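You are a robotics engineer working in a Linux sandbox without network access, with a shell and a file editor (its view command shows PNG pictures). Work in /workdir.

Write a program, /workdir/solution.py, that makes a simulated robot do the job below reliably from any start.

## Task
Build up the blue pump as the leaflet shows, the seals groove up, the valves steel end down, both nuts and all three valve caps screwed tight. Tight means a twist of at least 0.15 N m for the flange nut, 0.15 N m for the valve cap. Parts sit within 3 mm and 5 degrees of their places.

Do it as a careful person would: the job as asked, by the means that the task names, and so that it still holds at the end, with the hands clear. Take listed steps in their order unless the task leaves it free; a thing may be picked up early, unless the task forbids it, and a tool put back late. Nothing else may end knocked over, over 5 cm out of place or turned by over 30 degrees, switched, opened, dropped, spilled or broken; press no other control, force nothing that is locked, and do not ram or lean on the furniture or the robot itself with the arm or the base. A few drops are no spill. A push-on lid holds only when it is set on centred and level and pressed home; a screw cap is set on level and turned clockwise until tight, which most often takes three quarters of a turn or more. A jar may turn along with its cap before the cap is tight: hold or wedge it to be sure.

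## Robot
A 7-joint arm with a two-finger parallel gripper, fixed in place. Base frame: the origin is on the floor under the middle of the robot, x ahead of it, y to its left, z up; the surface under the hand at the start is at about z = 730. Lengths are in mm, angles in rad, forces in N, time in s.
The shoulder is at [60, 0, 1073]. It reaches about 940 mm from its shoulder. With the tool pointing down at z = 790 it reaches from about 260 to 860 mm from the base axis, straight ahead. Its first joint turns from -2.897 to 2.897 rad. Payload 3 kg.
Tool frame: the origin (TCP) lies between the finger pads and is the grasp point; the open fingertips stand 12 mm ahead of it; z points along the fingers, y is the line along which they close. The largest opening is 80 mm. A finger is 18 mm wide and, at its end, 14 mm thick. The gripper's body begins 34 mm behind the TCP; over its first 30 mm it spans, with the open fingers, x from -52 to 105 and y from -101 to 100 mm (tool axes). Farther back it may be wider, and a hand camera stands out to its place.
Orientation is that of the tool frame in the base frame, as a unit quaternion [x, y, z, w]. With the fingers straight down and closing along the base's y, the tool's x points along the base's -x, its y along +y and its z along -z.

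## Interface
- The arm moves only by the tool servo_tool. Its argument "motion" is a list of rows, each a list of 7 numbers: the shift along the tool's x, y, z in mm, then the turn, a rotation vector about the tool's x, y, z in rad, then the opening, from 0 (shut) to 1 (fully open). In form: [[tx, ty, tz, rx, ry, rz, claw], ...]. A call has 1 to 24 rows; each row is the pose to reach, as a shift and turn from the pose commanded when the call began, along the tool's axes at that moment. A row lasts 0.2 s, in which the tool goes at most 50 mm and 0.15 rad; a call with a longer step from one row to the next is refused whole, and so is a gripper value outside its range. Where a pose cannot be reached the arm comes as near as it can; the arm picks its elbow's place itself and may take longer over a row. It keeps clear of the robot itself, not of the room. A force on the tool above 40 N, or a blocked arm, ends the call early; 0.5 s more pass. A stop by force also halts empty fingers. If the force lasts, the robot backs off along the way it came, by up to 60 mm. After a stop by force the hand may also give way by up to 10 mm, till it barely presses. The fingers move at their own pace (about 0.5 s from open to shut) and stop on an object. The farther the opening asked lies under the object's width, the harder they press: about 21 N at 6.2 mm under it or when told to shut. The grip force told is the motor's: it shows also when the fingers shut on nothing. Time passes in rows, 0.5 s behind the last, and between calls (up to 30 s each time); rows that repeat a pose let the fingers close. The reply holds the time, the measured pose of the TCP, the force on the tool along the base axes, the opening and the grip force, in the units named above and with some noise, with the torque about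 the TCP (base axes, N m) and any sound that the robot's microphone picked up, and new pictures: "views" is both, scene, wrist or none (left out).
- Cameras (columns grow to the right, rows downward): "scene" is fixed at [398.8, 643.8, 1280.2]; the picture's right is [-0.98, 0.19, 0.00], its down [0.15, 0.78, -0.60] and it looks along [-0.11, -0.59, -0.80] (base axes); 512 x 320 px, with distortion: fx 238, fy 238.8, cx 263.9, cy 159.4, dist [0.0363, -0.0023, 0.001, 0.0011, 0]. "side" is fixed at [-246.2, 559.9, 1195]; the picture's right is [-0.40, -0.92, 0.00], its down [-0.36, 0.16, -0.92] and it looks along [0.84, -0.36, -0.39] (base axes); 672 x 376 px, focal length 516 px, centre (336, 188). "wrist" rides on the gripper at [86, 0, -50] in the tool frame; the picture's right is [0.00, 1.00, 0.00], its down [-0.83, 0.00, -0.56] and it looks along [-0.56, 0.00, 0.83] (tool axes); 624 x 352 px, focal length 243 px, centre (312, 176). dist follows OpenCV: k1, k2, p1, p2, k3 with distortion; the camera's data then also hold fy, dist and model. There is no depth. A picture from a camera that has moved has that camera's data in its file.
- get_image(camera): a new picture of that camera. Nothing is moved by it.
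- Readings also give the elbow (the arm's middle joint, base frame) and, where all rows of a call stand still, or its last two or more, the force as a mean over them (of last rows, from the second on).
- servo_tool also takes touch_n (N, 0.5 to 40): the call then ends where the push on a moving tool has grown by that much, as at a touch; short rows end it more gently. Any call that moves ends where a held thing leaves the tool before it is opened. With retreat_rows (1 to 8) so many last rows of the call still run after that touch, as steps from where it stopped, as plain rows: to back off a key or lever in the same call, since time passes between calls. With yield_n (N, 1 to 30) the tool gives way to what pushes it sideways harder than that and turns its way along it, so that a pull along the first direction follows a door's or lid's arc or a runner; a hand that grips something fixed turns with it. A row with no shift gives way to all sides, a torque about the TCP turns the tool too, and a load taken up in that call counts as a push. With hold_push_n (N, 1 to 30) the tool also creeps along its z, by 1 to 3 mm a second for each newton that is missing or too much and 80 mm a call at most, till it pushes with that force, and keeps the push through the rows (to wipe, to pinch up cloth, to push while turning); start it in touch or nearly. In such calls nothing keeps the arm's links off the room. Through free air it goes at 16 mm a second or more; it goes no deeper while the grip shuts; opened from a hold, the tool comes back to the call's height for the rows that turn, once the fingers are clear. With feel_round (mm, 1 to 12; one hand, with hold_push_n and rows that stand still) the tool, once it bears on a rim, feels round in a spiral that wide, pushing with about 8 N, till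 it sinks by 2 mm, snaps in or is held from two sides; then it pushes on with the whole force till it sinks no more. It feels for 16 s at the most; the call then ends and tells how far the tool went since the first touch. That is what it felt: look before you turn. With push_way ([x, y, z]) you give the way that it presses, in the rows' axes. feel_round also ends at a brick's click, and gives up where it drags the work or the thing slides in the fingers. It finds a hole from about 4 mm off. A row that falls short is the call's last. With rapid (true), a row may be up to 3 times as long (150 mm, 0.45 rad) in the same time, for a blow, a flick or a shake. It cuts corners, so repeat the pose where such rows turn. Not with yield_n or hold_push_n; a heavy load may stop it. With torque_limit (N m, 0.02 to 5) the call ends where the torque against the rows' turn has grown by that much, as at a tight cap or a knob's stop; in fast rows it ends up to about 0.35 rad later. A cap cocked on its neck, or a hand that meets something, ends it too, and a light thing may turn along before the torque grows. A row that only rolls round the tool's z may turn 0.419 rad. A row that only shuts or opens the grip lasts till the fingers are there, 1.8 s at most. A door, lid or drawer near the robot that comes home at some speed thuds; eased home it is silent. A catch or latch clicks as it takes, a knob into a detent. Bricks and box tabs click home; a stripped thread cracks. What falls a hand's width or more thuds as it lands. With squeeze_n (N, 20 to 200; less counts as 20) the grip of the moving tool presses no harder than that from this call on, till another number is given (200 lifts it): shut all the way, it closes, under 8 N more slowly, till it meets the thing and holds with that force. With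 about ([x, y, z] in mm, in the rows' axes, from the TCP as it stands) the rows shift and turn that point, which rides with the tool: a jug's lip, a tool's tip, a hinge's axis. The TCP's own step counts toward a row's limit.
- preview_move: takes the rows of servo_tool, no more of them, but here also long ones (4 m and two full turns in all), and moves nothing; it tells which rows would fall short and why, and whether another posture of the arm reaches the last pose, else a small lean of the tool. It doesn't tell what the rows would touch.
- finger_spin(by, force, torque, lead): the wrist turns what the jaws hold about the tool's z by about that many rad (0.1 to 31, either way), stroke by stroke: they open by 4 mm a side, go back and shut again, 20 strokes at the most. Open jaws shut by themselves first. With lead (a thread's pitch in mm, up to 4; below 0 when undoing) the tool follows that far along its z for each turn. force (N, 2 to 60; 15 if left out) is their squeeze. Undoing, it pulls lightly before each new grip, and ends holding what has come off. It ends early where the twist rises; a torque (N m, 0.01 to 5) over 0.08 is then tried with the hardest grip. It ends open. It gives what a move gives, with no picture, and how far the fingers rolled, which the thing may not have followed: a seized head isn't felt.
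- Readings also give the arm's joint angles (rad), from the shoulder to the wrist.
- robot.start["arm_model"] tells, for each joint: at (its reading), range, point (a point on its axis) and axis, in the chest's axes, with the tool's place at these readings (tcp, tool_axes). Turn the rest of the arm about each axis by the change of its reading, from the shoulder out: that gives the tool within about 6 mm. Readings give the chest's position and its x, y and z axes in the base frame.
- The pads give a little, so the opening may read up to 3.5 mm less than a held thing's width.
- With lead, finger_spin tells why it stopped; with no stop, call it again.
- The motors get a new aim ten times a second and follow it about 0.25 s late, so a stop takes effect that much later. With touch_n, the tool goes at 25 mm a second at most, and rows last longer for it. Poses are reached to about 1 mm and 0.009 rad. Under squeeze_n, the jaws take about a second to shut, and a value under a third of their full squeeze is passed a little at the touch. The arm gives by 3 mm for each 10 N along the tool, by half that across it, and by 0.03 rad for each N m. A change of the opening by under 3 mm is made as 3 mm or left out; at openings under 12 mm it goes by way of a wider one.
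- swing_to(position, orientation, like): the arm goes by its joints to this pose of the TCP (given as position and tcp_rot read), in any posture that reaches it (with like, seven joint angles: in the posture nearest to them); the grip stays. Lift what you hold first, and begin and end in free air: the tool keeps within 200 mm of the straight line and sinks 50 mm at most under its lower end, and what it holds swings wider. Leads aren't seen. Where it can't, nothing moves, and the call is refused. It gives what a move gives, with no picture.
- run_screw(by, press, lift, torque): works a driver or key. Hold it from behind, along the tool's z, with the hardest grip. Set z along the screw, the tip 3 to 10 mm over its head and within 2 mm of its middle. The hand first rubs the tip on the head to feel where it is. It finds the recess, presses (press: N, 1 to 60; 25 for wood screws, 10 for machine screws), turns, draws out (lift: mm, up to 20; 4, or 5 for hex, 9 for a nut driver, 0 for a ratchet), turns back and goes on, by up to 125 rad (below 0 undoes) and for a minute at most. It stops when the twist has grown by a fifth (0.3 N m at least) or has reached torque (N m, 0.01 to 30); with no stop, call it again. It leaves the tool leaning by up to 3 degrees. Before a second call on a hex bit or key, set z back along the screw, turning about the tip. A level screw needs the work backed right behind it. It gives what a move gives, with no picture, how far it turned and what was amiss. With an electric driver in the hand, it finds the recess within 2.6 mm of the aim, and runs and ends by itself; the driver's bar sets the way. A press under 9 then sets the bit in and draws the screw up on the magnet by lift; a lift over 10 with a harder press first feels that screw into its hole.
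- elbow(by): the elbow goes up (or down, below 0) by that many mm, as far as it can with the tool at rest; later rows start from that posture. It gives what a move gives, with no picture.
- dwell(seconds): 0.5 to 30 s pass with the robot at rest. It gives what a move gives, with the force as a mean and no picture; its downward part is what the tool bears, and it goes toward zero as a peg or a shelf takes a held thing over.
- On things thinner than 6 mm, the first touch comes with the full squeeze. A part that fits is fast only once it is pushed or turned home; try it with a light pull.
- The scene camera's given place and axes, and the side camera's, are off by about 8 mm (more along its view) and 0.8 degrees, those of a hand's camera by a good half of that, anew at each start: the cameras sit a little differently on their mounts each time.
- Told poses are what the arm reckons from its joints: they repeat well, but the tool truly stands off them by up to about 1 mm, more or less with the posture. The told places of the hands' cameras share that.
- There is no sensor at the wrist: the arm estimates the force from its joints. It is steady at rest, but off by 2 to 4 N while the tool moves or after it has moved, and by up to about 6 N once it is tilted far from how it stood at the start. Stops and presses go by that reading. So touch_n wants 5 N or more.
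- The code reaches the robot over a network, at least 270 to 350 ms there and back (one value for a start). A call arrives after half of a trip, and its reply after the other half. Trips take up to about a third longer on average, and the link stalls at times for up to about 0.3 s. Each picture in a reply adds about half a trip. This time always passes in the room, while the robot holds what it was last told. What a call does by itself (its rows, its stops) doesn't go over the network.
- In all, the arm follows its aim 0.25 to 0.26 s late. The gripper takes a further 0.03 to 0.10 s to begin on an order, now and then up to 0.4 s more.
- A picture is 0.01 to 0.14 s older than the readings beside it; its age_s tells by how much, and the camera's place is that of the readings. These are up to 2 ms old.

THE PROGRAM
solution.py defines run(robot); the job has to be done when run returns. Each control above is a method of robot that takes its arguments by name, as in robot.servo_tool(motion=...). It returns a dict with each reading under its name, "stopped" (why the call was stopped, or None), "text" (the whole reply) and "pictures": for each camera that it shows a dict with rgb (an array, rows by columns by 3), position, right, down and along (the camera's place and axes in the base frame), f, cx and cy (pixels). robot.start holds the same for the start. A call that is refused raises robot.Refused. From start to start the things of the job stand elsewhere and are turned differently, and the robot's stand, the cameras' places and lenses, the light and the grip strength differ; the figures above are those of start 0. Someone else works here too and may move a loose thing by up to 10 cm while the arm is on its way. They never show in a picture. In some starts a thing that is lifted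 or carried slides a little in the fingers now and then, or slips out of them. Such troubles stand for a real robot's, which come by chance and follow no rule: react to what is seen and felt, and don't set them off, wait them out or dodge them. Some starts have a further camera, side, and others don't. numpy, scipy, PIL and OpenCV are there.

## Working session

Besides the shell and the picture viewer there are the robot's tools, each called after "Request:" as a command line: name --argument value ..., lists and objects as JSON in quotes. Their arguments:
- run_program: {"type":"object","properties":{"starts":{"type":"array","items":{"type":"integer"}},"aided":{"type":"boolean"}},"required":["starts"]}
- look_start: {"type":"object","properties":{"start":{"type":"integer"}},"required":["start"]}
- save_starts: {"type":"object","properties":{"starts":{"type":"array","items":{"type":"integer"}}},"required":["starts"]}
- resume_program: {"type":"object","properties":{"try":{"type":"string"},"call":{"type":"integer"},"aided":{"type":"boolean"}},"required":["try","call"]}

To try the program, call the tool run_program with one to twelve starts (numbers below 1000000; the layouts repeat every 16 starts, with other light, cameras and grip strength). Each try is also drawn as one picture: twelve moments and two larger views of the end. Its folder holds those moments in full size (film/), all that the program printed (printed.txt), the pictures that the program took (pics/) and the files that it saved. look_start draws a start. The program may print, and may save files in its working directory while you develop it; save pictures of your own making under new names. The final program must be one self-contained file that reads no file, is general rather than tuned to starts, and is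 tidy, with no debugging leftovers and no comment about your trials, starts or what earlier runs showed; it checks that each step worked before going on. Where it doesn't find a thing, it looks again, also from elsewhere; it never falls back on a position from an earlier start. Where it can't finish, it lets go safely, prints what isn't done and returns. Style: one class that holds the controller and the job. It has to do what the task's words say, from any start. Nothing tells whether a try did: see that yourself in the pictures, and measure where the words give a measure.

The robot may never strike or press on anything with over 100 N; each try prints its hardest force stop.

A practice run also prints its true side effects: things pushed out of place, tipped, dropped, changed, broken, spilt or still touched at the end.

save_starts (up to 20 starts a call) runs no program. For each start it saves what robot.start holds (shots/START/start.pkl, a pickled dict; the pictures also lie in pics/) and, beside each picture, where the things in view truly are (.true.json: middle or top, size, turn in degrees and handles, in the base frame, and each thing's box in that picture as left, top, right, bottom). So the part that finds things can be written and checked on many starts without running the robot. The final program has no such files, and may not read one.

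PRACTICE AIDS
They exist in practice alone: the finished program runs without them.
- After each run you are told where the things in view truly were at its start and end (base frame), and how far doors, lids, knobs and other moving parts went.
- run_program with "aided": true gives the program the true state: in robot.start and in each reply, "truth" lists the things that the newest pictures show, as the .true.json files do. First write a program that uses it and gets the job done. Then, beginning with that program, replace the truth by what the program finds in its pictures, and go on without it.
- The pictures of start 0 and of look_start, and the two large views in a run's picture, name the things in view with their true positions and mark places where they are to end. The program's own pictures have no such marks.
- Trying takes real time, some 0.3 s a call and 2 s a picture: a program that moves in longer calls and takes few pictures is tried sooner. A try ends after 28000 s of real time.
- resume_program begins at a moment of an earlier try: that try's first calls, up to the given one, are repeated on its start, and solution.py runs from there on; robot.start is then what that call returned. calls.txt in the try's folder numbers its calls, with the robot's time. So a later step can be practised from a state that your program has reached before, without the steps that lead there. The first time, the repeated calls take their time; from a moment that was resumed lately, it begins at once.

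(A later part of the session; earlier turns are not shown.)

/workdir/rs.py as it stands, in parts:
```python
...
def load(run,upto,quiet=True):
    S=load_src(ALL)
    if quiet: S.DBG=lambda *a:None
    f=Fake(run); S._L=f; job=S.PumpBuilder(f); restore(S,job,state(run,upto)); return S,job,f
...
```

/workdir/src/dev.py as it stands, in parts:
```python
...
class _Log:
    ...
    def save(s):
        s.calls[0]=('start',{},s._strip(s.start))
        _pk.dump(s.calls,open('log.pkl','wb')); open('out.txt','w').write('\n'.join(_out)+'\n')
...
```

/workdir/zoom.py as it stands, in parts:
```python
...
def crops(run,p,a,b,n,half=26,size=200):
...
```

```bash
cd /workdir && cat src/f_job.py src/dev.py
```

```text
    # ------------------------------------------------------------- handling

    def travel(self, position, yaw, lean=LEVEL):
        """Rises, crosses over and comes down to the pose; by way of the pump where the direct way is tight."""
        points, z = hand_points(self.opening), max(TRAVEL, position[2])
        if self.held and self.held.kind.big:
            points, z = np.vstack([points, box(107, 27, -8, HEAD.grip_height + 6)]), max(z, TRAVEL + 25)
        if self.position[2] < z - 3:
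            self.to_height(z, 30)
        start, end = (self.position, self.yaw, self.lean), (at_height(position, z), self.unwrap(yaw, position), lean)
        room = self.grown(self.height_map(), 14)
        if not all(self.clears(room, *pose, points) for pose in self.line(start, end, 20)):
            hub = self.on_bench(-50, 0, z + 10)
            for _, way, tilt in (start, end):
                self.go(hub, bearing(hub) + np.clip(way - bearing(hub), -1.8, 3.3), tilt)
        self.go(*end)
        if z > position[2]:
            self.go(position, yaw, lean, 25)
        DBG('   travel', self.position - position, self.stopped[:60], np.array(_L.calls[-1][2]['joint angles']))

    def survey(self, views=()):
        """Looks over the whole bench, from other places each time, and lists what lies on it."""
        self.travel(self.on_bench(-50, 0, 930), self.back)
        self.opening = 0.0
        views, shift = list(views), (0, 35, -35)[self.surveys % 3]
        self.surveys += 1
        for across, turned, pitch, way in ((-130, 0, 0.3, 1), (-10, 0, 0.3, -1),
                                           (-40, math.pi, 0.3, 1), (80, math.pi, 0.45, -1)):
            if across == -40:
                self.go(self.on_bench(0, -60, 930), self.back + math.pi / 2)
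            for along in (-150, 20, 190)[::way]:
                views.append(self.look_from(self.on_bench(across, along + shift, 930), self.back + turned, pitch))
        self.read_bench(views)

    def close_views(self, place):
        """Pictures of a place on the bench from near by, from four sides."""
        views = []
        for way in self.back + np.arange(-1, 3) * math.pi / 2:
            pose = self.choose([(place + z * UP, way + turned, pitched(pitch), z / 8 + 5 * abs(turned) + 5 * pitch)
                                for z in (45, 70, 100, 145) for turned in (0, -0.4, 0.4) for pitch in (0, 0.3)], 70)
            if pose:
                self.opening = pose.opening
                self.travel(pose.position, pose.yaw, pose.lean)
                views.append(self.snap())
                self.uncover(views[-1])
        return views

    def refind(self, thing):
        """Takes a close look at a thing and corrects its place. Tells whether it is still there."""
        views = [self.snap()]
        if thing.kind.big:
            edges, least = (head_edges, 0.42) if thing.kind is HEAD else (lying_edges, 0.3)
            pose, share = self.fit(views, edges, [*thing.place, 0, 0, thing.yaw], [4, 4, 0, 0, 0, 0.04], (9, 6, 4, 3, 2))
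            place, yaw, there = pose[:3], pose[5], share > least
            DBG('  refind head', (place - thing.place)[:2], 'str 1 share', share, TR(thing.kind, place), 'est', place[:2])
        else:
            place, yaw, strength, share = self.pin(views, thing.kind, thing.place, 5)
            there = strength > 0.47 and share > 0.3
            DBG('  refind', thing.kind.name, (place - thing.place)[:2], 'str', strength, 'share', share, TR(thing.kind, place), 'est', place[:2])
        if there:
            thing.place, thing.yaw = place, yaw
        return there

    def shut_on(self, kind):
        """Closes the jaws: softly on a seal, which has to stay round. Tells whether they hold such a part."""
        soft = kind.name == SEAL.name
        for _ in range(3):
            for opening in (30, 26, 26) if soft else (kind.grip_width + 6, 0):
                self.opening = opening
                self.stay(5 if soft else 2)
            if not soft or self.width > kind.grip_width - 0.25:
                break
            DBG('  regrip', self.width)
        return self.holds(kind)

    def holds(self, kind):
        return -2 < self.width - kind.grip_width < 5 and self.squeeze > (0.5 if kind.name == SEAL.name else 10)

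    def pick(self, thing, grip):
        """Takes a thing off the bench. Tells whether it is in the jaws."""
        kind, rise = thing.kind, grip.position - thing.place
        DBG('pick', len(_L.calls), kind.name, thing.place[:2], 'yaw', grip.yaw, grip.lean, grip.worth)
        self.opening = grip.opening
        self.travel(grip.position + 50 * UP, grip.yaw, grip.lean)
        if kind.tilt or self.refind(thing):
            self.settle(thing.place + rise + 50 * UP, grip.yaw, grip.lean)
            self.to_height(BENCH + kind.height + 22, 12, touch_n=10)
            for _ in range(2):
                if self.go(thing.place + rise, grip.yaw, grip.lean, 3, touch_n=8):
                    break
            DBG('  down', self.position - thing.place - rise, self.stopped[:50])
            if self.position[2] < grip.position[2] + 2.5:
                self.settle(thing.place + rise, grip.yaw, grip.lean)
                if self.shut_on(kind):
                    DBG('  shut', self.position - thing.place - rise, self.width, self.squeeze, self.stopped[:50])
                    self.things = [other for other in self.things if other is not thing]
                    self.held = SimpleNamespace(kind=kind, height=self.position[2] - BENCH, grip=grip,
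                                                turned=thing.yaw - self.yaw,
                                                offset=(thing.place - self.position) @ self.axes[:, 0])
                    DBG(INHAND(self, 'shut'))
                    self.to_height(self.position[2] + 15, 5)
                    return True
                DBG('  MISSED', self.width, self.squeeze)
                self.jaws(grip.opening)
        self.failed.append(grip)
        return False

    def let_go(self):
        """Opens the jaws a little and draws them up."""
        self.jaws(self.held.kind.grip_width + 13)
        self.held = None
        self.to_height(self.position[2] + 20, 6)

    def set_aside(self, becomes=None):
        """Stands the held thing on a free spot. Tells whether it stayed in the jaws till there."""
        pose, thing = self.free_spot(self.held, becomes or self.held.kind)
        DBG('aside', len(_L.calls), thing.place, pose.yaw, pose.worth)
        self.travel(pose.position + 35 * UP, pose.yaw, pose.lean)
        self.settle(pose.position + 35 * UP, pose.yaw, pose.lean)
        DBG(INHAND(self, 'aside'))
        if not self.holds(self.held.kind):
            self.held = None
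            return False
        self.to_height(pose.position[2] + 8, 7, touch_n=10)
        self.lower(pose.position[2] - (0.5 if thing.kind is SEAL else 1.5))
        thing.place = at_height(self.position, BENCH)
        self.let_go()
        self.things.append(thing)
        return True

    def turn_over(self):
        """Pitches the hand the other way and puts the fallen part down, which settles a quarter turn further."""
        held, angle = self.held, TURNING[0] - TURNING[1]
        kind, pitch = held.kind, sum(TURNING) - held.grip.lean[1]
        touching = middle_height(kind.upright, kind.tilt - angle) + (held.height - kind.middle) * math.cos(angle)
        held.height, held.turned = max(touching, kind.grip_height) + 1.5, math.pi * (pitch > 0)
        held.grip = SimpleNamespace(**{**vars(held.grip), 'lean': pitched(pitch)})
        self.set_aside(kind.then)

    def draw_clear(self, head):
        """Draws the lying head a little away from the pump, with a fingertip behind its tube in each gap.
        Tells whether there was room for that."""
        away = head.yaw + math.pi * (heading(head.yaw) @ (head.place - self.pump) < 0)
        start = at_height(head.place + 15 * heading(head.yaw) - 16.5 * heading(away), BENCH + 51.5)
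        pose = self.choose([(start + 8 * heading(away), away + math.pi, pitched(-pitch), 10 * pitch)
                            for pitch in (0, 0.15, 0.3)], 36, [head])
        DBG('draw', head.place, pose)
        if not pose or (self.pump - head.place) @ heading(self.back) > 130:
            return False
        self.opening = pose.opening
        self.travel(start + 40 * UP, pose.yaw, pose.lean)
        self.settle(start + 40 * UP, pose.yaw, pose.lean)
        self.lower(start[2])
        self.go(self.position + 35 * heading(away), pose.yaw, pose.lean, 4, touch_n=20)
        return True

    def stand_up(self):
        """Rolls the head, held lying, onto the rim of its foot and pushes it on till it drops upright.
        Tells whether there was room for that."""
        pose = self.tipping_pose(self.held)
        DBG('tipping', len(_L.calls), pose)
        if not pose:
            return False
        self.travel(pose.position + 20 * UP, pose.yaw, pose.lean)
        self.settle(pose.position + 20 * UP, pose.yaw, pose.lean)
        DBG(INHAND(self, 'tipping'))
        if self.holds(LYING_HEAD):
            self.lower(pose.position[2] - 3, 6)
            self.opening = pose.opening
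            self.go(self.position - 38 * heading(pose.yaw + self.held.turned) + 7 * UP, pose.yaw, 0.6 * pose.lean, 2)
        self.held = None
        return True

    def fetch(self, kind):
        """Gets a part of this kind into the upright hand."""
        misses = 0
        for _ in range(20):
            thing, grip = self.next_pick(kind)
            lying = next((other for other in self.things if other.kind is LYING_HEAD), None)
            cramped = not (grip and grip.worth) or thing is lying and grip.lean.any() and misses < 3
            if not (lying and cramped and self.draw_clear(lying)) and thing and self.pick(thing, grip):
                if thing.kind is kind and not grip.lean.any():
                    return
                if not (thing is lying and self.stand_up()) and self.set_aside():
                    continue
            misses += 1
            if misses > 8:
                break
            self.survey()
        raise RuntimeError(f'no {kind.name} could be picked up')

    # ------------------------------------------------------------------ job

    def over(self, along, z):
        """The pose of the hand over a place on the pump."""
        return self.on_bench(0, along, z), self.back + math.pi / 2

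    def aim(self, along, z, shift=(0, 0)):
        """Brings the held part over its place."""
        position, yaw = self.over(along, z)
        self.settle(position + self.axes[:, :2] @ np.subtract(shift, (self.held.offset, 0)), yaw, tolerance=0.3)

    def slip_on(self, step, along):
        """Takes a seal over the rim in one short stroke, since the soft grip cannot feel its way."""
        z = step.rim + self.held.height + 1.2
        self.to_height(z + 1, 5)
        self.aim(along, z)
        self.to_height(self.position[2] - 5, 6)
        self.lower(step.release + self.held.height)

    def feel_in(self, step, along):
        """Lowers the held part into its place, trying a little to the side where it meets the rim.
        Tells whether it went in."""
        rim, release = step.rim + self.held.height, step.release + self.held.height
        self.to_height(rim + 5, 4, touch_n=8)
        for shift in SEARCH:
            self.aim(along, self.position[2], shift)
            self.lower(release)
            if self.position[2] < rim - 3.5:
                break
            DBG('  RIM', shift, self.position[2] - self.held.height)
            self.to_height(self.position[2] + 3.5, 3.5)
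        else:
            return False
        if not step.kind.flats and self.position[2] > release + 4.5:
            self.lower(release, 14)
        return self.position[2] < release + 8 and self.holds(step.kind)

    def spin(self, by):
        """Turns the hexagon between the jaws, following its thread. Tells how far it sank."""
        reply = self.note(self.robot.finger_spin(by=by, force=40, torque=TIGHT if by > 0 else 3 * TIGHT,
                                                 lead=math.copysign(THREAD_PITCH, by)))
        self.opening = self.width
        DBG('   spin', by, self.position, reply.get('fingers rolled'), self.stopped[:70], self.width)
        return reply.get('fingers rolled', 0) * THREAD_PITCH / (2 * math.pi)

    def screw(self, step, along, foot):
        """Turns a nut or cap, whose foot is at this height, in strokes that stay across the pump, where the open
        fingers miss its neighbours. Tells whether it would turn no further or was turned past its thread's end."""
        across, tight = self.over(along, 0)[1], False
        DBG('  set', foot)
        for _ in range(32):
            if self.squeeze < 5:
                place = self.on_bench(0, along, max(foot, step.seat) + step.kind.grip_height)
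                yaw = self.yaw + FLAT * math.floor((across - self.yaw) / FLAT + 1.25)
                self.go(place, yaw, step=5)
                self.settle(place, yaw)
            foot -= self.spin(max(FLAT, self.yaw - across + FLAT))
            tight = 'twist' in self.stopped or foot < step.seat - 3
            if tight or self.stopped:
                break
        DBG('  screwed', _, foot, tight, self.stopped[:60])
        self.jaws(step.kind.grip_width + 13)
        return tight

    def put_on(self, step, along):
        """Takes the held part to its place and leaves it there, unless it does not go in.
        Tells whether it was screwed tight."""
        held = self.held
        self.travel(*self.over(along, step.rim + held.height + 25))
        DBG(INHAND(self, 'hover', 1))
        if not self.holds(held.kind):
            return False
        if held.kind is SEAL:
            self.slip_on(step, along)
        elif not self.feel_in(step, along):
            self.to_height(step.rim + held.height + 25, 4)
            return False
        if not held.kind.flats:
            self.let_go()
            return False
        self.held = None
        if math.dist(self.position, self.over(along, self.position[2])[0]) > 1:
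            self.jaws(held.kind.grip_width + 10)
        return self.screw(step, along, self.position[2] - held.height)

    def seen_home(self, step, along):
        self.opening = step.kind.grip_width + 13
        self.go(*self.over(along, max(self.position[2], step.seat + 75)), step=15)
        strength = self.pin([self.snap()], step.kind, self.on_bench(0, along, step.seat), 1)[2]
        DBG('  seen', strength)
        return strength > 0.3

    def press(self, step, along, push):
        """Presses on the part with the fingertips. Tells how far its top stands above where it belongs;
        None if they meet nothing."""
        home = step.seat + step.kind.height + FINGERTIP
        lowest = max(home - 4.5, step.release + step.kind.grip_height - 1)
        self.to_height(max(self.position[2], step.rim + step.kind.height + FINGERTIP + 6), 8)
        self.opening = step.probe
        self.go(*self.over(along, self.position[2]))
        self.stay(2)
        self.settle(*self.over(along, self.position[2]))
        self.lower(lowest, push)
        proud = self.position[2] - home if self.position[2] > lowest + 1.3 else None
        DBG('  press', proud)
        self.to_height(self.position[2] + 10, 5)
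        return proud

    def take_back(self, step, along, proud):
        """Lifts a part off that stands on its place but is not home."""
        kind = step.kind
        self.jaws(kind.grip_width + 16)
        self.lower(step.seat + proud + kind.grip_height)
        height = self.position[2] - step.seat - proud
        if kind.flats:
            self.spin(-31)
        if self.shut_on(kind):
            self.held = SimpleNamespace(kind=kind, height=height, turned=math.pi / 2,
                                        grip=SimpleNamespace(lean=LEVEL, opening=kind.grip_width + 13))
            for _ in range(2):
                if self.to_height(step.rim + height + 25, 3, touch_n=25):
                    return
        self.held = None
        self.jaws(kind.grip_width + 13)

    def bring_home(self, step, along, tight):
        """Tells whether a part is home on this place. Presses or screws it on where it is not yet, and takes it
        back where that does not help."""
        kind = step.kind
        falls_home = kind is DOWEL or kind is RETAINER
        for attempt in range(3):
            if falls_home and self.seen_home(step, along):
                return True
            proud = self.press(step, along, step.push + 5 * bool(attempt))
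            if proud is None:
                return falls_home and self.seen_home(step, along)
            if proud < SEATED and (tight or not kind.flats):
                return True
            if kind.flats and attempt < 2:
                self.jaws(kind.grip_width + 13)
                tight = self.screw(step, along, step.seat + proud)
        self.take_back(step, along, proud)
        return False

    def install(self, step, along):
        """Fits one part; starts over with it where that goes wrong."""
        for _ in range(6):
            self.fetch(step.kind)
            tight = self.put_on(step, along)
            if not (self.held and self.holds(step.kind)):
                self.held = None
                if self.bring_home(step, along, tight):
                    return
            DBG('FAILED', step.kind.name, along, len(_L.calls))
            if not (self.held and self.set_aside()):
                self.survey()
        raise RuntimeError(f'a {step.kind.name} could not be fitted')

    def build(self):
        views = self.find_pump()[1:7]
        self.learn_mat(views)
        self.bench = self.grid(self.pump, 350, 440, 2.0)
        self.fixed = np.zeros(self.bench.shape, np.float32)
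        self.survey(views)
        while self.to_do:
            step, along = self.to_do[0]
            self.install(step, along)
            self.head_on |= step.kind is HEAD
            self.to_do.pop(0)
            DBG(FITTED(self, step.kind, along))

    def withdraw(self):
        """Puts down what the jaws still hold and takes the hand clear of the work."""
        if self.held and self.holds(self.held.kind):
            try:
                self.set_aside()
            except RuntimeError:
                self.travel(self.held.grip.position + 30 * UP, self.held.grip.yaw, self.held.grip.lean)
                self.lower(BENCH + self.held.height)
                self.let_go()
        self.to_height(max(self.position[2], TRAVEL + 60), 20)

    def run(self):
        try:
            self.build()
        except (RuntimeError, self.robot.Refused) as trouble:
            left = ', '.join(f'{self.missing(step.kind)} x {step.kind.name}' for step in STEPS if self.missing(step.kind))
            print(f'Stopped, since {trouble}. Not fitted: {left}.')
        self.withdraw()


def run(robot):
    PumpBuilder(robot).run()


# ---- development logging ----
import pickle as _pk, time as _tm
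np.set_printoptions(precision=2,suppress=True,linewidth=200)
_out=[]
_NM={'dowel':'hollow dowel','retainer':'seal retainer','seal':'cup seal','nut':'flange nut','valve':'cage valve','cap':'valve cap','head':'alloy pump head'}
def DBG(*x):
    s=' '.join(str(np.round(v,2)) if isinstance(v,(float,np.floating)) else str(v) for v in x)
    if s: _out.append(s)
def _true(kind,near):
    T=_L.truth or []
    T=[t for t in (T['things'] if isinstance(T,dict) else T) if t['name']==_NM.get(kind.name)]
    return min(T,key=lambda t:np.linalg.norm(np.array(t['centre'])-near),default=None)
def TR(kind,near):
    t=_true(kind,near)
    return t and f"true {t['centre']} yaw {t['yaw']} tilt {t['tilt']} z {t['foot_top_z']}"
def INHAND(job,tag,site=None):
    if not _L.aided: return f'  inhand {tag} w {job.width} f {job.squeeze}'
    v=job.snap(); t=_true(job.held.kind,job.position); s=''
    if t: s=f"tool {(np.array(t['centre'])-job.position)@job.axes} tilt {t['tilt']} yaw {t['yaw']}"
    if site is not None:
        if job.head_on: pose,share=job.fit([v],head_edges,[*job.pump[:2],PLATE,0,0,job.back],[3,3,0,0,0,.01],(4,3,2,2))
        else: pose,share=job.fit([v],pump_edges,[*job.pump,0,0,job.back],[3,3,0,0,0,.01],(4,3,2,2))
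        s+=f" refit {(pose[:3]-job.pump)[:2]} {np.degrees(pose[5]-job.back):.2f} {share:.2f}"
    return f'  inhand {tag} #{len(_L.calls)-1} w {job.width} f {job.squeeze} {s}'
def THINGS(job):
    s='things '+' '.join(f'{t.kind.name[:3]}({t.place[0]:.0f},{t.place[1]:.0f})'+(f'{t.score:.1f}' if getattr(t,'score',2)<1.6 else '') for t in job.things)
    return s
def FITTED(job,kind,along):
    if not _L.aided: return ''
    job.snap(); site=job.on_bench(0,along,820)
    return f'FITTED {kind.name} {along} site {site[:2]} {TR(kind,site)} t {_L.calls[-2][2].get("time_s")}'
class _Log:
    def __init__(s,robot):
        s._r=robot; s.start=robot.start; s.Refused=robot.Refused; s.calls=[('start',{},robot.start)]
        s.truth=robot.start.get('truth'); s.aided=s.truth is not None; s.odd=set()
    def __getattr__(s,name):
        f=getattr(s._r,name)
        def g(**kw):
            try: r=f(**kw)
            except s.Refused as e:
                s.calls.append((name,kw,{'refused':str(e)})); DBG('REFUSED',name,e); raise
            s.calls.append((name,kw,s._strip(r)))
            if name=='get_image':
                s.truth=r.get('truth'); T=s.truth or []
                for t in (T['things'] if isinstance(T,dict) else T):
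                    k=(t['name'],*t['centre'],t['tilt'])
                    if t['tilt']>12 and k not in s.odd: s.odd.add(k); DBG('  !! tilted',len(s.calls)-1,k)
            st=r.get('stopped') or ''
            if 'limit' in st or 'left the' in st or 'block' in st: DBG('  !!',len(s.calls)-1,r['position'],r['gripper_width'],st[:70])
            if 'out of reach' in r.get('text',''): DBG('  !! reach',len(s.calls)-1,r['position'],r['joint angles'])
            for l in r.get('text','').split('\n'):
                if l.startswith('sound') or 'heard' in l: DBG('  !! sound',len(s.calls)-1,l[:100])
            return r
        return g
    def _strip(s,r):
        r=dict(r)
        if r.get('pictures'): r['pictures']={c:{k:v for k,v in p.items() if k!='rgb'} for c,p in r['pictures'].items()}
        return r
    def save(s):
        s.calls[0]=('start',{},s._strip(s.start))
        _pk.dump(s.calls,open('log.pkl','wb')); open('out.txt','w').write('\n'.join(_out)+'\n')
_run=run
def run(robot):
    global _L
    _L=_Log(robot); _out.clear(); t=_tm.time()
    try: _run(_L)
    finally: DBG('wall',_tm.time()-t,'cpu',_tm.process_time()); _L.save()
```

```bash
cd /workdir && sed -n 1,95p src/b_arm.py && cat src/z_tmp.py | head -5; cat x/pre.py; cat t29.py; cat zoom.py; cat rp.py | head -60; cat o.sh st.py
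```

```text
class PumpBuilder:
    """Moves the arm, reads the pictures and does the job."""

    def __init__(self, robot):
        self.robot = robot
        self.note(robot.start)
        self.opening = self.width
        self.mount = np.zeros(7)     # the hand camera's error: shift, turn, focal length
        self.pump = None             # middle of the pump's foot
        self.back = None             # direction from the bench's front to its back
        self.mat = None              # colour of the mat
        self.bench = None            # grid over the bench, for the three maps that follow
        self.tape = None             # where the yellow lines run
        self.bare = None             # where nothing big stands on the mat
        self.fixed = None            # how tall the big things are
        self.things = []             # the loose things on the bench
        self.surveys = 0
        self.failed = []             # grips that did not work
        self.to_do = [(step, along) for step in STEPS for along in step.places]
        self.held = None
        self.head_on = False

    # ------------------------------------------------------------------ arm

    def note(self, reply):
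        """Keeps the readings of a reply. Yaw is unwrapped to the range that the last joint allows."""
        self.stopped = reply.get('stopped') or ('out of reach' if 'out of reach' in reply.get('text', '') else '')
        self.position = np.array(reply['position'], float)
        self.axes = Rotation.from_quat(reply['tcp_rot']).as_matrix()
        self.width = reply['gripper_width']
        self.squeeze = reply['grasp_force']
        self.force = np.array(reply['wrist_force'], float)
        pointing = self.axes[:, 2]
        tip = np.cross(-UP, pointing)
        tip *= math.acos(np.clip(-pointing[2], -1, 1)) / max(np.linalg.norm(tip), 1e-9)
        looking = -(turn(-tip) @ self.axes)[:, 0]
        self.yaw = self.unwrap(math.atan2(looking[1], looking[0]), self.position)
        self.lean = tip @ turn(self.yaw * UP)
        return reply

    @staticmethod
    def unwrap(yaw, position):
        middle = bearing(position) + 0.79
        return middle + wrap(yaw - middle)

    def rows(self, poses, origin):
        """Poses in the base frame as rows of a call that begins at the pose `origin`."""
        position, axes = origin
        return [[*map(float, axes.T @ (p - position)), *map(float, Rotation.from_matrix(axes.T @ r).as_rotvec()),
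                 float(np.clip(self.opening / 80, 0, 1))] for p, r in poses]

    def follow(self, poses, **options):
        """Runs through the poses. Tells whether it got to the last one without a stop."""
        origin = self.position, self.axes
        for first in range(0, len(poses), 20):
            chunk = poses[first:first + 20]
            self.note(self.robot.servo_tool(motion=self.rows(chunk, origin), views='none', **options))
            if self.stopped:
                return False
            origin = chunk[-1]
        return True

    @staticmethod
    def line(start, end, step):
        """Poses between two stations, each given as position, yaw and lean."""
        (p0, yaw0, lean0), (p1, yaw1, lean1) = start, end
        swing = abs(yaw1 - yaw0) + np.linalg.norm(lean1 - lean0)
        count = max(1, math.ceil(np.linalg.norm(p1 - p0) / step), math.ceil(swing / 0.135))
        return [(p0 + (p1 - p0) * t, tool_axes(yaw0 + (yaw1 - yaw0) * t, lean0 + (lean1 - lean0) * t))
                for t in np.arange(1, count + 1) / count]

    def go(self, position, yaw, lean=LEVEL, step=45.0, **options):
        """A straight move. It carries on where the robot stops it for a grip that has gone slack."""
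        end = np.array(position, float), self.unwrap(yaw, position), lean
        for _ in range(8):
            self.follow(self.line((self.position, self.yaw, self.lean), end, step), **options)
            if 'left the tool' not in self.stopped:
                break
        return not self.stopped

    def to_height(self, z, step, **options):
        return self.go(at_height(self.position, z), self.yaw, self.lean, step, **options)

    def lower(self, z, push=7):
        """Goes down to this height, or onto what is in the way. A touch counts once it repeats."""
        for _ in range(6):
            before = self.position[2]
            self.to_height(z, 2, touch_n=push)
            DBG('   lower', self.position[2] - z, bool(self.stopped), self.force)
            if not z + 1 < self.position[2] < before - 1:
                return

    def settle(self, position, yaw, lean=LEVEL, tolerance=0.45):
        """Works off the small error that a move leaves."""
        axes = tool_axes(yaw, lean)
    def survey(self):
        self.opening = 0.0
        self.go(at_height(self.position, 930), self.yaw)
        views = []
        for across, turned, pitch, alongs in ((-130, 0, 0.3, (-150, 20, 190)), (-10, 0, 0.3, (190, 20, -150))):

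def SHOW(job,name,tag='',near=None):
    job.snap(); T=_L.truth or []
    T=[t for t in (T['things'] if isinstance(T,dict) else T) if name in t['name']]
    t=min(T,key=lambda t:np.linalg.norm(np.array(t['centre'])-job.position),default=None)
    DBG('  ',tag,len(_L.calls)-1,job.position,'w',job.width,job.squeeze,t and (t['centre'],t['tilt'],t['foot_top_z']))
    return t
def BEGIN(job):
    views = job.find_pump()[1:7]
    job.learn_mat(views)
    job.bench = job.grid(job.pump, 350, 440, 2.0)
    job.fixed = np.zeros(job.bench.shape, np.float32)
    job.survey(views)
def _run(robot):
    job=PumpBuilder(robot); BEGIN(job); DEV(job)
from rp import *
import re,math
S=load_src(['a_head.py','b_arm.py','c_cam.py','d_see.py','e_plan.py','f_job.py']); S.DBG=lambda *a:None
R=[]
for run in sorted(glob.glob('runs/04[1-5]_*')):
    if not os.path.exists(run+'/out.txt'): continue
    L=open(run+'/out.txt').read().split('\n')
    c=[l for l in L if l.startswith('calib')][-1]; a=[np.array(x.split(),float) for x in re.findall(r'\[(.*?)\]',c)]
    f=Fake(run); S._L=f; job=S.PumpBuilder(f)
    W=[x for x in f.shots if x[0]=='wrist']
    V=[view(job,f,k) for k in range(15)]
    job.mount=a[1].copy(); pose,share=job.fit(V[1:],S.pump_edges,a[0],[5,5,0,0,0,0.02],(9,6,4,3,2,2,2),S.MOUNT_SLACK); job.set_pump(pose)
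    for l in L:
        m=re.match(r'\s+(released|pressed\S*) (\d+) ',l)
        if m:
            k=[i for i,x in enumerate(W) if x[5]==int(m[2])][0]; v=view(job,f,k)
            along=min(S.PLUNGERS,key=lambda y:math.dist(job.on_bench(0,y,0)[:2],job.position[:2]))
            site=job.on_bench(0,along,804)
            T=v.truth; T=[t for t in (T['things'] if isinstance(T,dict) else T) if 'cup seal' in t['name']]
            t=min(T,key=lambda t:math.dist(t['centre'],site),default=None)
            if t is None: continue
            p=job.pin([v],S.SEAL,site,1)
            R.append((t['foot_top_z'][1],t['tilt'],round(p[2],2),round(p[3],2),round(job.width),round(job.position[2]),run[5:]))
R.sort()
home=[r for r in R if r[0]<=812.6]
for w in (0,1):
    h=np.array([r[2:4] for r in home if (r[4]>30)==w]); print('home wide' if w else 'home narrow',len(h),len(h) and np.percentile(h,[0,10,50,100],axis=0).T)
print([r[:5] for r in R if r[0]>812.6])
"""zoom.py run x,y,z call_from call_to n [half_mm] -> v/a.png : crops of the wrist pictures that see this place best"""
from rp import *
import math
def crops(run,p,a,b,n,half=26,size=200):
    f=Fake('runs/'+run); C=[]
    for c,file,pic,last,r,i in f.shots:
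        if c!='wrist' or not a<=i<=b: continue
        d=np.array(p)-pic['position']; z=d@pic['along']
        if z<20: continue
        u=pic['cx']+pic['f']*(d@pic['right'])/z; v=pic['cy']+pic['f']*(d@pic['down'])/z
        if 20<u<604 and 20<v<332: C.append((np.linalg.norm(d),u,v,half*pic['f']/z,file,i))
    out=[]
    for d,u,v,h,file,i in sorted(C)[:n]:
        im=Image.open(file).convert('RGB').transform((size,size),Image.EXTENT,(u-h,v-h,u+h,v+h),Image.BICUBIC)
        im=(255*(np.array(im)/255.)**0.7).astype(np.uint8); cv2.putText(im,f'{i} {d:.0f}',(2,12),0,.4,(255,255,0),1); out.append(im)
    return out+[np.zeros((size,size,3),np.uint8)]*(n-len(out))
def sheet(rows): Image.fromarray(np.vstack([np.hstack(r) for r in rows])).save('v/a.png')
"""offline replay helpers"""
import pickle, glob, os, sys, numpy as np, cv2, types
from PIL import Image
np.set_printoptions(precision=3,suppress=True,linewidth=200)
def load_src(files):
    m=types.ModuleType('sol'); src=''.join(open('/workdir/src/'+f).read() for f in files)
    m.DBG=lambda *x: print(*[np.round(v,3) if isinstance(v,(float,np.floating)) else v for v in x])
    m.THINGS=m.TR=m.INHAND=m.FITTED=lambda *a:''
    open('/tmp/sol_cat.py','w').write(src)
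    exec(compile(src,'/tmp/sol_cat.py','exec'),m.__dict__); return m
class Fake:
    Refused=Exception
    def __init__(s,run):
        s.calls=pickle.load(open(run+'/log.pkl','rb')); s.start=s.calls[0][2]
        files=sorted((f for f in glob.glob(run+'/pics/*.png') if not os.path.basename(f).startswith('000_')),key=lambda f:int(os.path.basename(f).split('_')[0]))
        s.shots=[]; k=0; last=s.start
        for i,(name,kw,r) in enumerate(s.calls[1:],1):
            if 'position' in r: last=r
            for c,p in (r.get('pictures') or {}).items():
                f=files[k]; k+=1; assert c in f,(c,f)
                s.shots.append((c,f,p,last,r,i))
    def get_image(s,camera):
        c,f,p,last,r,i=s.cur
        p=dict(p); p['rgb']=np.array(Image.open(f).convert('RGB'))
        return {'pictures':{c:p}}
def view(job,fake,k):
    sh=[x for x in fake.shots if x[0]=='wrist'][k]
    fake.cur=sh; job.note(sh[3]); v=job.snap(); v.file=sh[1]; v.truth=sh[4].get('truth'); v.call=sh[5]; v.tcp=job.position.copy(); v.width=job.width
    return v
def nviews(fake): return len([x for x in fake.shots if x[0]=='wrist'])
# o.sh run [from [to]] : compact log
grep -v -e '^   travel' -e '^head' -e '^guess' -e '^calib' -e '^   lower' -e '^spots' -e '^   spin' runs/$1/out.txt | grep -v ' 2[56]\.[0-9] stopped.*left the tool' | sed 's/stopped in row/r/; s/the force on the tool[a-z ]*/F /; s/ est .*//; s/\.0\([],]\)/\1/g; s/  */ /g' | cut -c1-${W:-150} | sed -n "${2:-1},${3:-\$}p"
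import re,sys,glob,numpy as np,collections
np.set_printoptions(precision=2,suppress=True,linewidth=200)
H=collections.defaultdict(list); E=collections.defaultdict(list)
for f in sorted(sum([glob.glob(f'runs/{p}*/out.txt') for p in sys.argv[1:]],[])):
    kind=None; shut=None
    for l in open(f):
        if l.startswith('pick'): kind=l.split()[2]; shut=None; lean='[0. 0. 0.]' not in l and '[0 0 0]' not in l
        m=re.match(r'\s+inhand (\w+) #(\d+) w (\S+) f (\S+) tool \[(.*?)\] tilt (\d+)',l)
        if m:
            v=np.array(m[5].split(),float)
            if m[1]=='shut': shut=v; t0=int(m[6])
            else:
                if m[1]=='hover': H[kind].append(v)
                if shut is not None and (np.linalg.norm(v-shut)>2.2 or int(m[6])>4): print(f.split('/')[1],kind,m[1],m[2],'w',m[3],'slide',v-shut,'tilt',t0,m[6])
        if 'left the tool' in l and kind!='seal': print(f.split('/')[1],kind,l.strip()[:80])
        if 'sound' in l: print(f.split('/')[1],kind,l.strip()[:80])
        if l.startswith('  refind'):
            m=re.search(r'str (\S+) share (\S+) true \[(.*?)\].*est \[(.*?)\]',l)
            if m:
                e=np.array(m[4].split(),float)-np.array(m[3].split(','),float)[:2]
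                if np.linalg.norm(e)<5: E[kind].append((float(m[1]),float(m[2]),np.linalg.norm(e)))
                else: print(f.split('/')[1],kind,'moved',e,m[1],m[2])
for k,v in H.items():
    v=np.array(v); e=np.array(E[k]); print(k,len(v),'mean',v.mean(0),'sd',v.std(0),'max|x|',abs(v[:,0]).max(),' refind min str/share',e.min(0)[:2],'err mean/max',e[:,2].mean().round(2),e[:,2].max().round(2))
```

```bash
cd /workdir && grep -n -B14 NOGRIP runs/048_start42/out.txt | cut -c1-210; grep -n -B10 NOGRIP runs/048_start37/out.txt | cut -c1-210; grep -n -B30 'thud' runs/048_start39/out.txt | grep -v '!! reach' | cut -c1-200 | head -40
```

```text
1-guess [532. -86. 730.] [ 539.47 -167.21  723.01    0.01    0.     -0.01] 0.82
2-calib 2 [ 545.05 -170.01  730.      0.      0.      0.  ] 0.74 [-0.42  4.05 -3.84 -0.01 -0.   -0.01 -0.  ]
3-calib [ 544.98 -170.14  730.      0.      0.      0.  ] 0.72 [-0.38  4.02 -3.68 -0.01 -0.   -0.01 -0.  ]
4-   travel [-0.28 -0.22 -0.7 ]  [-0.4  -0.01  0.02  2.5   0.01  0.66 -0.37]
5-head merits [0.58, 0.43, 0.39, 0.38, 0.38, 0.37, 0.36, 0.36]
6-head [ 446.16 -134.47  730.      0.      0.     -0.08] 0.82
7-things cap(355,-397) nut(654,-196) cap(416,-424) dow(373,-117) val(434,-311) val(650,-308) sea(376,-10) ret(627,-256) cap(550,-380) sea(665,-75) dow(456,92) val(508,-319) ret(375,-203) ret(661,-135) sea(654,-
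8-pick 59 valve [ 649.81 -308.21] yaw 8.38 [ 0.   -0.44  0.  ] 10
9-   travel [-0.71  0.71 -0.8 ]  [-0.81  1.    0.39  1.27 -0.11  1.3  -2.56]
10-  down [ 0.19  0.61 -0.5 ] 
11-  MISSED 0.0 20.6
12:NOGRIP namespace(position=array([ 649.81, -308.21,  746.3 ]), yaw=np.float64(8.377580409572783), lean=array([ 0.  , -0.44,  0.  ]), opening=31.6, merit=np.float64(9.107035870033442), worth=10, cost=0)
--
15-  down [-0.06  0.17 -0.4 ] 
16-  shut [0.04 0.17 0.5 ] 18.4 26.3 
17-  inhand shut #85 w 18.4 f 26.3 tool [ 0.68 -0.43 10.92] tilt 2 yaw -168.0
18-spots [0]
19-aside 87 [510.82  19.83 730.  ] 1.05 12
20-   travel [ 0.28 -0.93  0.2 ]  [-0.07  0.42  0.17  2.33 -0.61  0.73 -0.42]
21-  inhand aside #95 w 18.4 f 26.6 tool [ 1.34 -0.73 10.33] tilt 2 yaw -138.0
22-   lower 1.3 True [-0.7  1.2  0.4]
23-   lower 1.5 False [-0.7  0.1  3.2]
24-pick 101 nut [511.3  20.3] yaw 1.83 [0.  0.8 0. ] 11.5
25-   travel [-0.3  0.1  0.4]  [ 0.04  0.41  0.21  2.4  -1.32  0.92 -0.43]
26-  down [-0.7  0.5  0. ] 
27-  !! 109 [512.1, 19.9, 747.4] 25.8 stopped in row 1: the force on the tool passed its limit at 40 N (the 
28-  MISSED 25.8 4.0
29:NOGRIP namespace(position=array([511.3,  20.3, 746.3]), yaw=np.float64(1.8325957145940461), lean=array([0. , 0.8, 0. ]), opening=37.2, merit=np.float64(11.001177575413477), worth=11.5, cost=0)
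79-TURN valve 3 pitch -0.44 -> 0 [ 0.1 -2.3]
80-   travel [-0.7 -0.2 -0.2]  [-0.43  0.31 -0.04  2.67  0.11  0.16  0.99]
81-   travel [ 0.2 -0.2 -0.6]  [-0.32  0.32 -0.12  2.67  0.22  0.16 -0.64]
82-   travel [0.2 0.5 0.6]  [-0.19  0.32 -0.21  2.66  0.37  0.18 -2.33]
83-   travel [ 0.3 -0.2 -0.6]  [-0.19  0.33 -0.21  2.66  0.38  0.17 -3.51]
84-DATA valve 209 225 0 7.68 418.0 -190.0 742.0 68.0
85-pick 225 nut [ 681.7  -284.79] yaw 8.64 [ 0.   -0.44  0.  ] 11.5
86-   travel [0.8  0.19 0.6 ]  [-0.31  1.1  -0.27  1.04  0.37  1.47 -2.96]
87-  down [-0.   -0.51 -0.2 ] 
88-  MISSED 0.0 27.3
89:NOGRIP namespace(position=array([ 681.7 , -284.79,  746.3 ]), yaw=np.float64(8.63937979737193), lean=array([ 0.  , -0.44,  0.  ]), opening=37.2, merit=np.float64(10.502124988231735), worth=11.5, cost=0)
47-   travel [ -0.1  -0.1 130.4] out of reach [ 1.04 -0.99 -1.15  3.03 -1.02  1.05  1.31]
50-   travel [  0.    0.1 130.4] out of reach [ 1.06 -0.98 -1.13  3.03 -1.02  1.06  0.84]
53-   travel [  0.    0.1 130.4] out of reach [ 1.06 -0.98 -1.13  3.03 -1.02  1.06  0.84]
54-DATA valve 122 136 180 4.36 314.0 61.0 742.0 -97.0
55-pick 136 valve [314.  61.] yaw 1.57 [0.  0.8 0. ] 12
56-   travel [-0.3 -1.2  0. ]  [ 2.44 -0.53 -1.99  2.75 -1.23  1.31  0.04]
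57-  down [-0.2  0.5  0.5] 
58-  shut [-0.3 -0.1 -0.2] 15.1 32.0 
59-  !! tilted 149 ('cage valve', 314.0, 61.0, 742.0, 179)
60-  inhand shut #149 w 15.1 f 32.0 tool [-3.01 -0.27  2.79] tilt 179 yaw -97.0
61-spots [2, 2, 2, 2, 2, 2, 2, 2, 2, 2, 2, 2, 2, 2]
62-aside 151 [314.78  58.05 730.  ] 5.24 12
65-   travel [  0.62   1.05 122.2 ] out of reach [ 1.04 -0.97 -1.13  3.03 -1.02  1.04  0.93]
71-  !! tilted 159 ('cage valve', 318.0, 59.0, 902.0, 137)
72-  inhand aside #159 w 15.1 f 31.7 tool [-2.74 -0.04  2.87] tilt 137 yaw 168.0
75-   lower 157.7 True [1.5 3.2 0.4]
76:  !! sound 162 heard: thud
77:  !! sound 163 heard: thud
```

```bash
cd /workdir && cat > t31.py <<'E'
import json,glob,math
for s in range(16):
    T={}
    for f in glob.glob(f'shots/{s}/pics/*.true.json')+glob.glob(f'shots/{s}/*.true.json')+glob.glob(f'shots/{s+16}/pics/*.true.json'):
        d=json.load(open(f)); d=d['things'] if isinstance(d,dict) else d
        for t in d: T[t['name'],round(t['centre'][0]/15),round(t['centre'][1]/15)]=t
    R=sorted((round(math.hypot(t['centre'][0]-60,t['centre'][1])),t['name'][:12]) for t in T.values())
    print(s,len(R),R[:3],R[-2:],[ (t['centre'][:2],t['yaw']) for t in T.values() if 'pump' in t['name'] and 'head' not in t['name']][:1])
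E
python3 t31.py; grep -c 'reach' runs/04[0-7]_*/out.txt | grep -v ':0'
```

```text
0 16 [(430, 'alloy pump h'), (482, 'cup seal'), (493, 'seal retaine')] [(754, 'flange nut'), (768, 'hollow dowel')] []
1 16 [(337, 'cup seal'), (406, 'seal retaine'), (411, 'hollow dowel')] [(700, 'cup seal'), (755, 'flange nut')] []
2 16 [(409, 'valve cap'), (429, 'cage valve'), (440, 'cup seal')] [(754, 'hollow dowel'), (847, 'seal retaine')] []
3 16 [(380, 'alloy pump h'), (416, 'cup seal'), (424, 'valve cap')] [(720, 'cup seal'), (744, 'flange nut')] []
4 16 [(360, 'cup seal'), (379, 'valve cap'), (408, 'cage valve')] [(711, 'hollow dowel'), (771, 'flange nut')] []
5 18 [(339, 'seal retaine'), (345, 'hollow dowel'), (369, 'cup seal')] [(743, 'flange nut'), (743, 'flange nut')] []
6 17 [(402, 'seal retaine'), (453, 'seal retaine'), (456, 'cage valve')] [(745, 'cage valve'), (802, 'cup seal')] []
7 16 [(251, 'valve cap'), (301, 'seal retaine'), (317, 'alloy pump h')] [(604, 'flange nut'), (624, 'hollow dowel')] []
8 16 [(327, 'cup seal'), (394, 'valve cap'), (430, 'alloy pump h')] [(681, 'flange nut'), (689, 'cup seal')] []
9 16 [(372, 'cup seal'), (453, 'seal retaine'), (476, 'alloy pump h')] [(734, 'cage valve'), (748, 'flange nut')] []
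10 17 [(316, 'cup seal'), (334, 'hollow dowel'), (374, 'seal retaine')] [(666, 'cage valve'), (825, 'flange nut')] []
11 16 [(383, 'alloy pump h'), (395, 'cup seal'), (469, 'cage valve')] [(722, 'flange nut'), (742, 'cage valve')] []
12 16 [(336, 'alloy pump h'), (383, 'cup seal'), (430, 'hollow dowel')] [(673, 'cage valve'), (723, 'flange nut')] []
13 16 [(323, 'valve cap'), (380, 'alloy pump h'), (418, 'seal retaine')] [(677, 'cup seal'), (723, 'seal retaine')] []
14 17 [(355, 'cup seal'), (360, 'seal retaine'), (384, 'valve cap')] [(740, 'flange nut'), (843, 'flange nut')] []
15 16 [(413, 'valve cap'), (416, 'cup seal'), (478, 'alloy pump h')] [(703, 'flange nut'), (743, 'seal retaine')] []
runs/044_start7/out.txt:10
runs/045_start7/out.txt:11
runs/046_start23/out.txt:9
```

```bash
cd /workdir && for r in 045_start7 046_start23; do echo $r; grep -B3 -A2 '!! reach' runs/$r/out.txt | cut -c1-170 | head -60; done; tail -3 runs/046_start23/out.txt
```

```text
045_start7
   lower -0.4 False [-0.8 -1.   1.8]
spots [0]
aside 130 [315.58  57.98 730.  ] 1.74 12
  !! reach 131 [329.0, 44.8, 905.9] [0.981, -0.927, -1.115, 3.025, -1.044, 0.983, -0.869]
  !! reach 132 [329.3, 44.8, 906.1] [0.983, -0.927, -1.117, 3.023, -1.04, 0.984, -0.871]
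   travel [ 13.72 -13.18 127.8 ] out of reach [ 0.98 -0.93 -1.12  3.02 -1.04  0.98 -0.87]
  !! reach 133 [329.3, 44.8, 906.1] [0.983, -0.927, -1.117, 3.023, -1.04, 0.984, -0.871]
  !! reach 134 [329.3, 44.8, 906.1] [0.983, -0.927, -1.117, 3.023, -1.04, 0.984, -0.871]
  !! reach 135 [329.3, 44.8, 906.1] [0.983, -0.927, -1.117, 3.023, -1.04, 0.984, -0.871]
  !! reach 136 [329.3, 44.8, 906.1] [0.983, -0.927, -1.117, 3.023, -1.04, 0.984, -0.871]
  !! reach 137 [329.3, 44.8, 906.0] [0.983, -0.927, -1.117, 3.023, -1.04, 0.984, -0.871]
  inhand aside #138 w 27.6 f 7.0 tool [-0.24  0.24 10.  ] tilt 1 yaw 122.0
  !! reach 139 [329.3, 44.8, 906.0] [0.983, -0.927, -1.117, 3.023, -1.04, 0.984, -0.871]
  !! reach 140 [329.3, 45.2, 898.0] [0.963, -0.85, -1.107, 3.032, -1.023, 0.904, -0.888]
   lower 155.2 True [-0.4 -0.9  1.5]
  !! reach 141 [329.4, 45.2, 898.1] [0.963, -0.85, -1.107, 3.032, -1.023, 0.904, -0.888]
   lower 155.3 True [-0.4 -0.9  1.5]
  !! sound 142 heard: thud
046_start23
head lying [302.39 -64.84 730.     0.     0.     3.04] [0.5, 0.48, 0.46, 0.46, 0.45, 0.45, 0.45, 0.45]
things sea(593,-134) val(338,-262) dow(479,179) sea(429,160) sea(597,228) dow(656,-183) cap(390,-309) val(578,-85) val(489,-262) nut(539,-340) nut(650,-126) ret(313,165) 
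pick 105 head [302.39 -64.84] yaw 1.47 [0 0 0] 12
  !! reach 105 [307.9, -66.2, 904.6] [1.892, 1.724, -1.714, 3.03, 1.442, 1.728, -2.625]
  !! reach 106 [308.6, -66.8, 894.7] [1.895, 1.721, -1.665, 3.032, 1.489, 1.721, -2.621]
   travel [ 6.21 -1.96 69.7 ] out of reach [ 1.9   1.72 -1.67  3.03  1.49  1.72 -2.62]
  refind head [1.25 2.72] str 1 share 0.46 true [301.0, -66.0, 764.0] yaw -96.0 tilt 81 z [717.0, 811.0] est [303.64 -62.12]
  !! reach 108 [309.1, -66.9, 884.6] [1.892, 1.723, -1.62, 3.03, 1.532, 1.726, -2.616]
  !! reach 109 [309.5, -65.9, 875.9] [1.904, 1.709, -1.58, 3.033, 1.569, 1.709, -2.608]
  !! reach 110 [309.8, -65.7, 864.7] [1.902, 1.573, -1.566, 3.032, 1.569, 1.578, -2.609]
  !! reach 112 [306.7, -63.3, 835.8] [1.88, 1.145, -1.538, 3.032, 1.548, 1.147, -2.609]
  down [-0.04 -0.08  0.  ] 
  shut [-0.44  0.12  0.9 ] 50.0 24.7 
  !! tilted 117 ('alloy pump head', 301.0, -65.0, 764.0, 83)
  inhand shut #117 w 50.0 f 24.7 tool [ 3.15  1.91 11.91] tilt 83 yaw -97.0
tipping 119 namespace(position=array([338.17,  36.63, 778.82]), yaw=np.float64(1.828896414348235), lean=array([0.75, 0.  , 0.  ]), opening=52.0, merit=np.float64(-1.56122
  !! reach 119 [305.6, -62.3, 826.6] [1.864, 1.114, -1.494, 3.03, 1.59, 1.11, -2.623]
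   travel [-0.77  0.07  0.08]  [ 1.62  1.15 -1.25  2.48  0.91  1.51 -2.42]
  !! tilted 124 ('alloy pump head', 329.0, 30.0, 788.0, 46)
--
head [326.04  30.49 730.     0.     0.     0.28] 0.93
things dow(479,179) sea(429,160) sea(594,-133) val(579,-84) cap(391,-309) val(339,-262) sea(597,228) dow(657,-183) val(490,-263) ret(312,165) ret(505,103) nut(651,-126) c
pick 251 head [326.04  30.49] yaw 1.85 [0 0 0] 12
  !! reach 251 [330.1, 27.2, 904.4] [2.431, 0.939, -2.014, 3.032, 1.059, 0.981, -2.454]
   travel [-0.14 -0.09  0.4 ]  [ 2.11  0.67 -1.54  2.99  1.42  0.68 -2.64]
  refind head [-0.38  0.36] str 1 share 0.85 true [326.0, 31.0, 755.0] yaw -74.0 tilt 0 z [730.0, 779.0] est [325.66  30.85]
   lower 2.0 True [ 1.  -1.4 -4.9]
   lower 1.8 True [ 1.4 -0.7 -5. ]
wall 470.65 cpu 28.92
```

```bash
cd /workdir && cat > t32.py <<'E'
from zoom import *
import re
D=[]
for run in sorted(glob.glob('runs/048_*')):
    for l in open(run+'/out.txt'):
        if l.startswith('DATA'):
            w=l.split(); D.append((w[1],int(w[4]),run[5:],int(w[2]),int(w[3]),[float(x) for x in w[6:9]]))
k=sys.argv[1].split(',')
rows=[]
for name,tilt,run,a,b,p in sorted(D):
    if name in k:
        c=crops(run,p,a,b,4,half=22,size=150); cv2.putText(c[0],f'{name} {tilt} {run[-2:]}',(2,145),0,.45,(255,255,255),1); rows.append(np.hstack(c))
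if len(rows)%2: rows.append(rows[0]*0)
h=len(rows)//2
Image.fromarray(np.hstack([np.vstack(rows[:h]),np.vstack(rows[h:])])).save('v/a.png')
E
python3 t32.py valve,nut && cp v/a.png v/b.png && python3 t32.py cap
```

```text
(no output)
```

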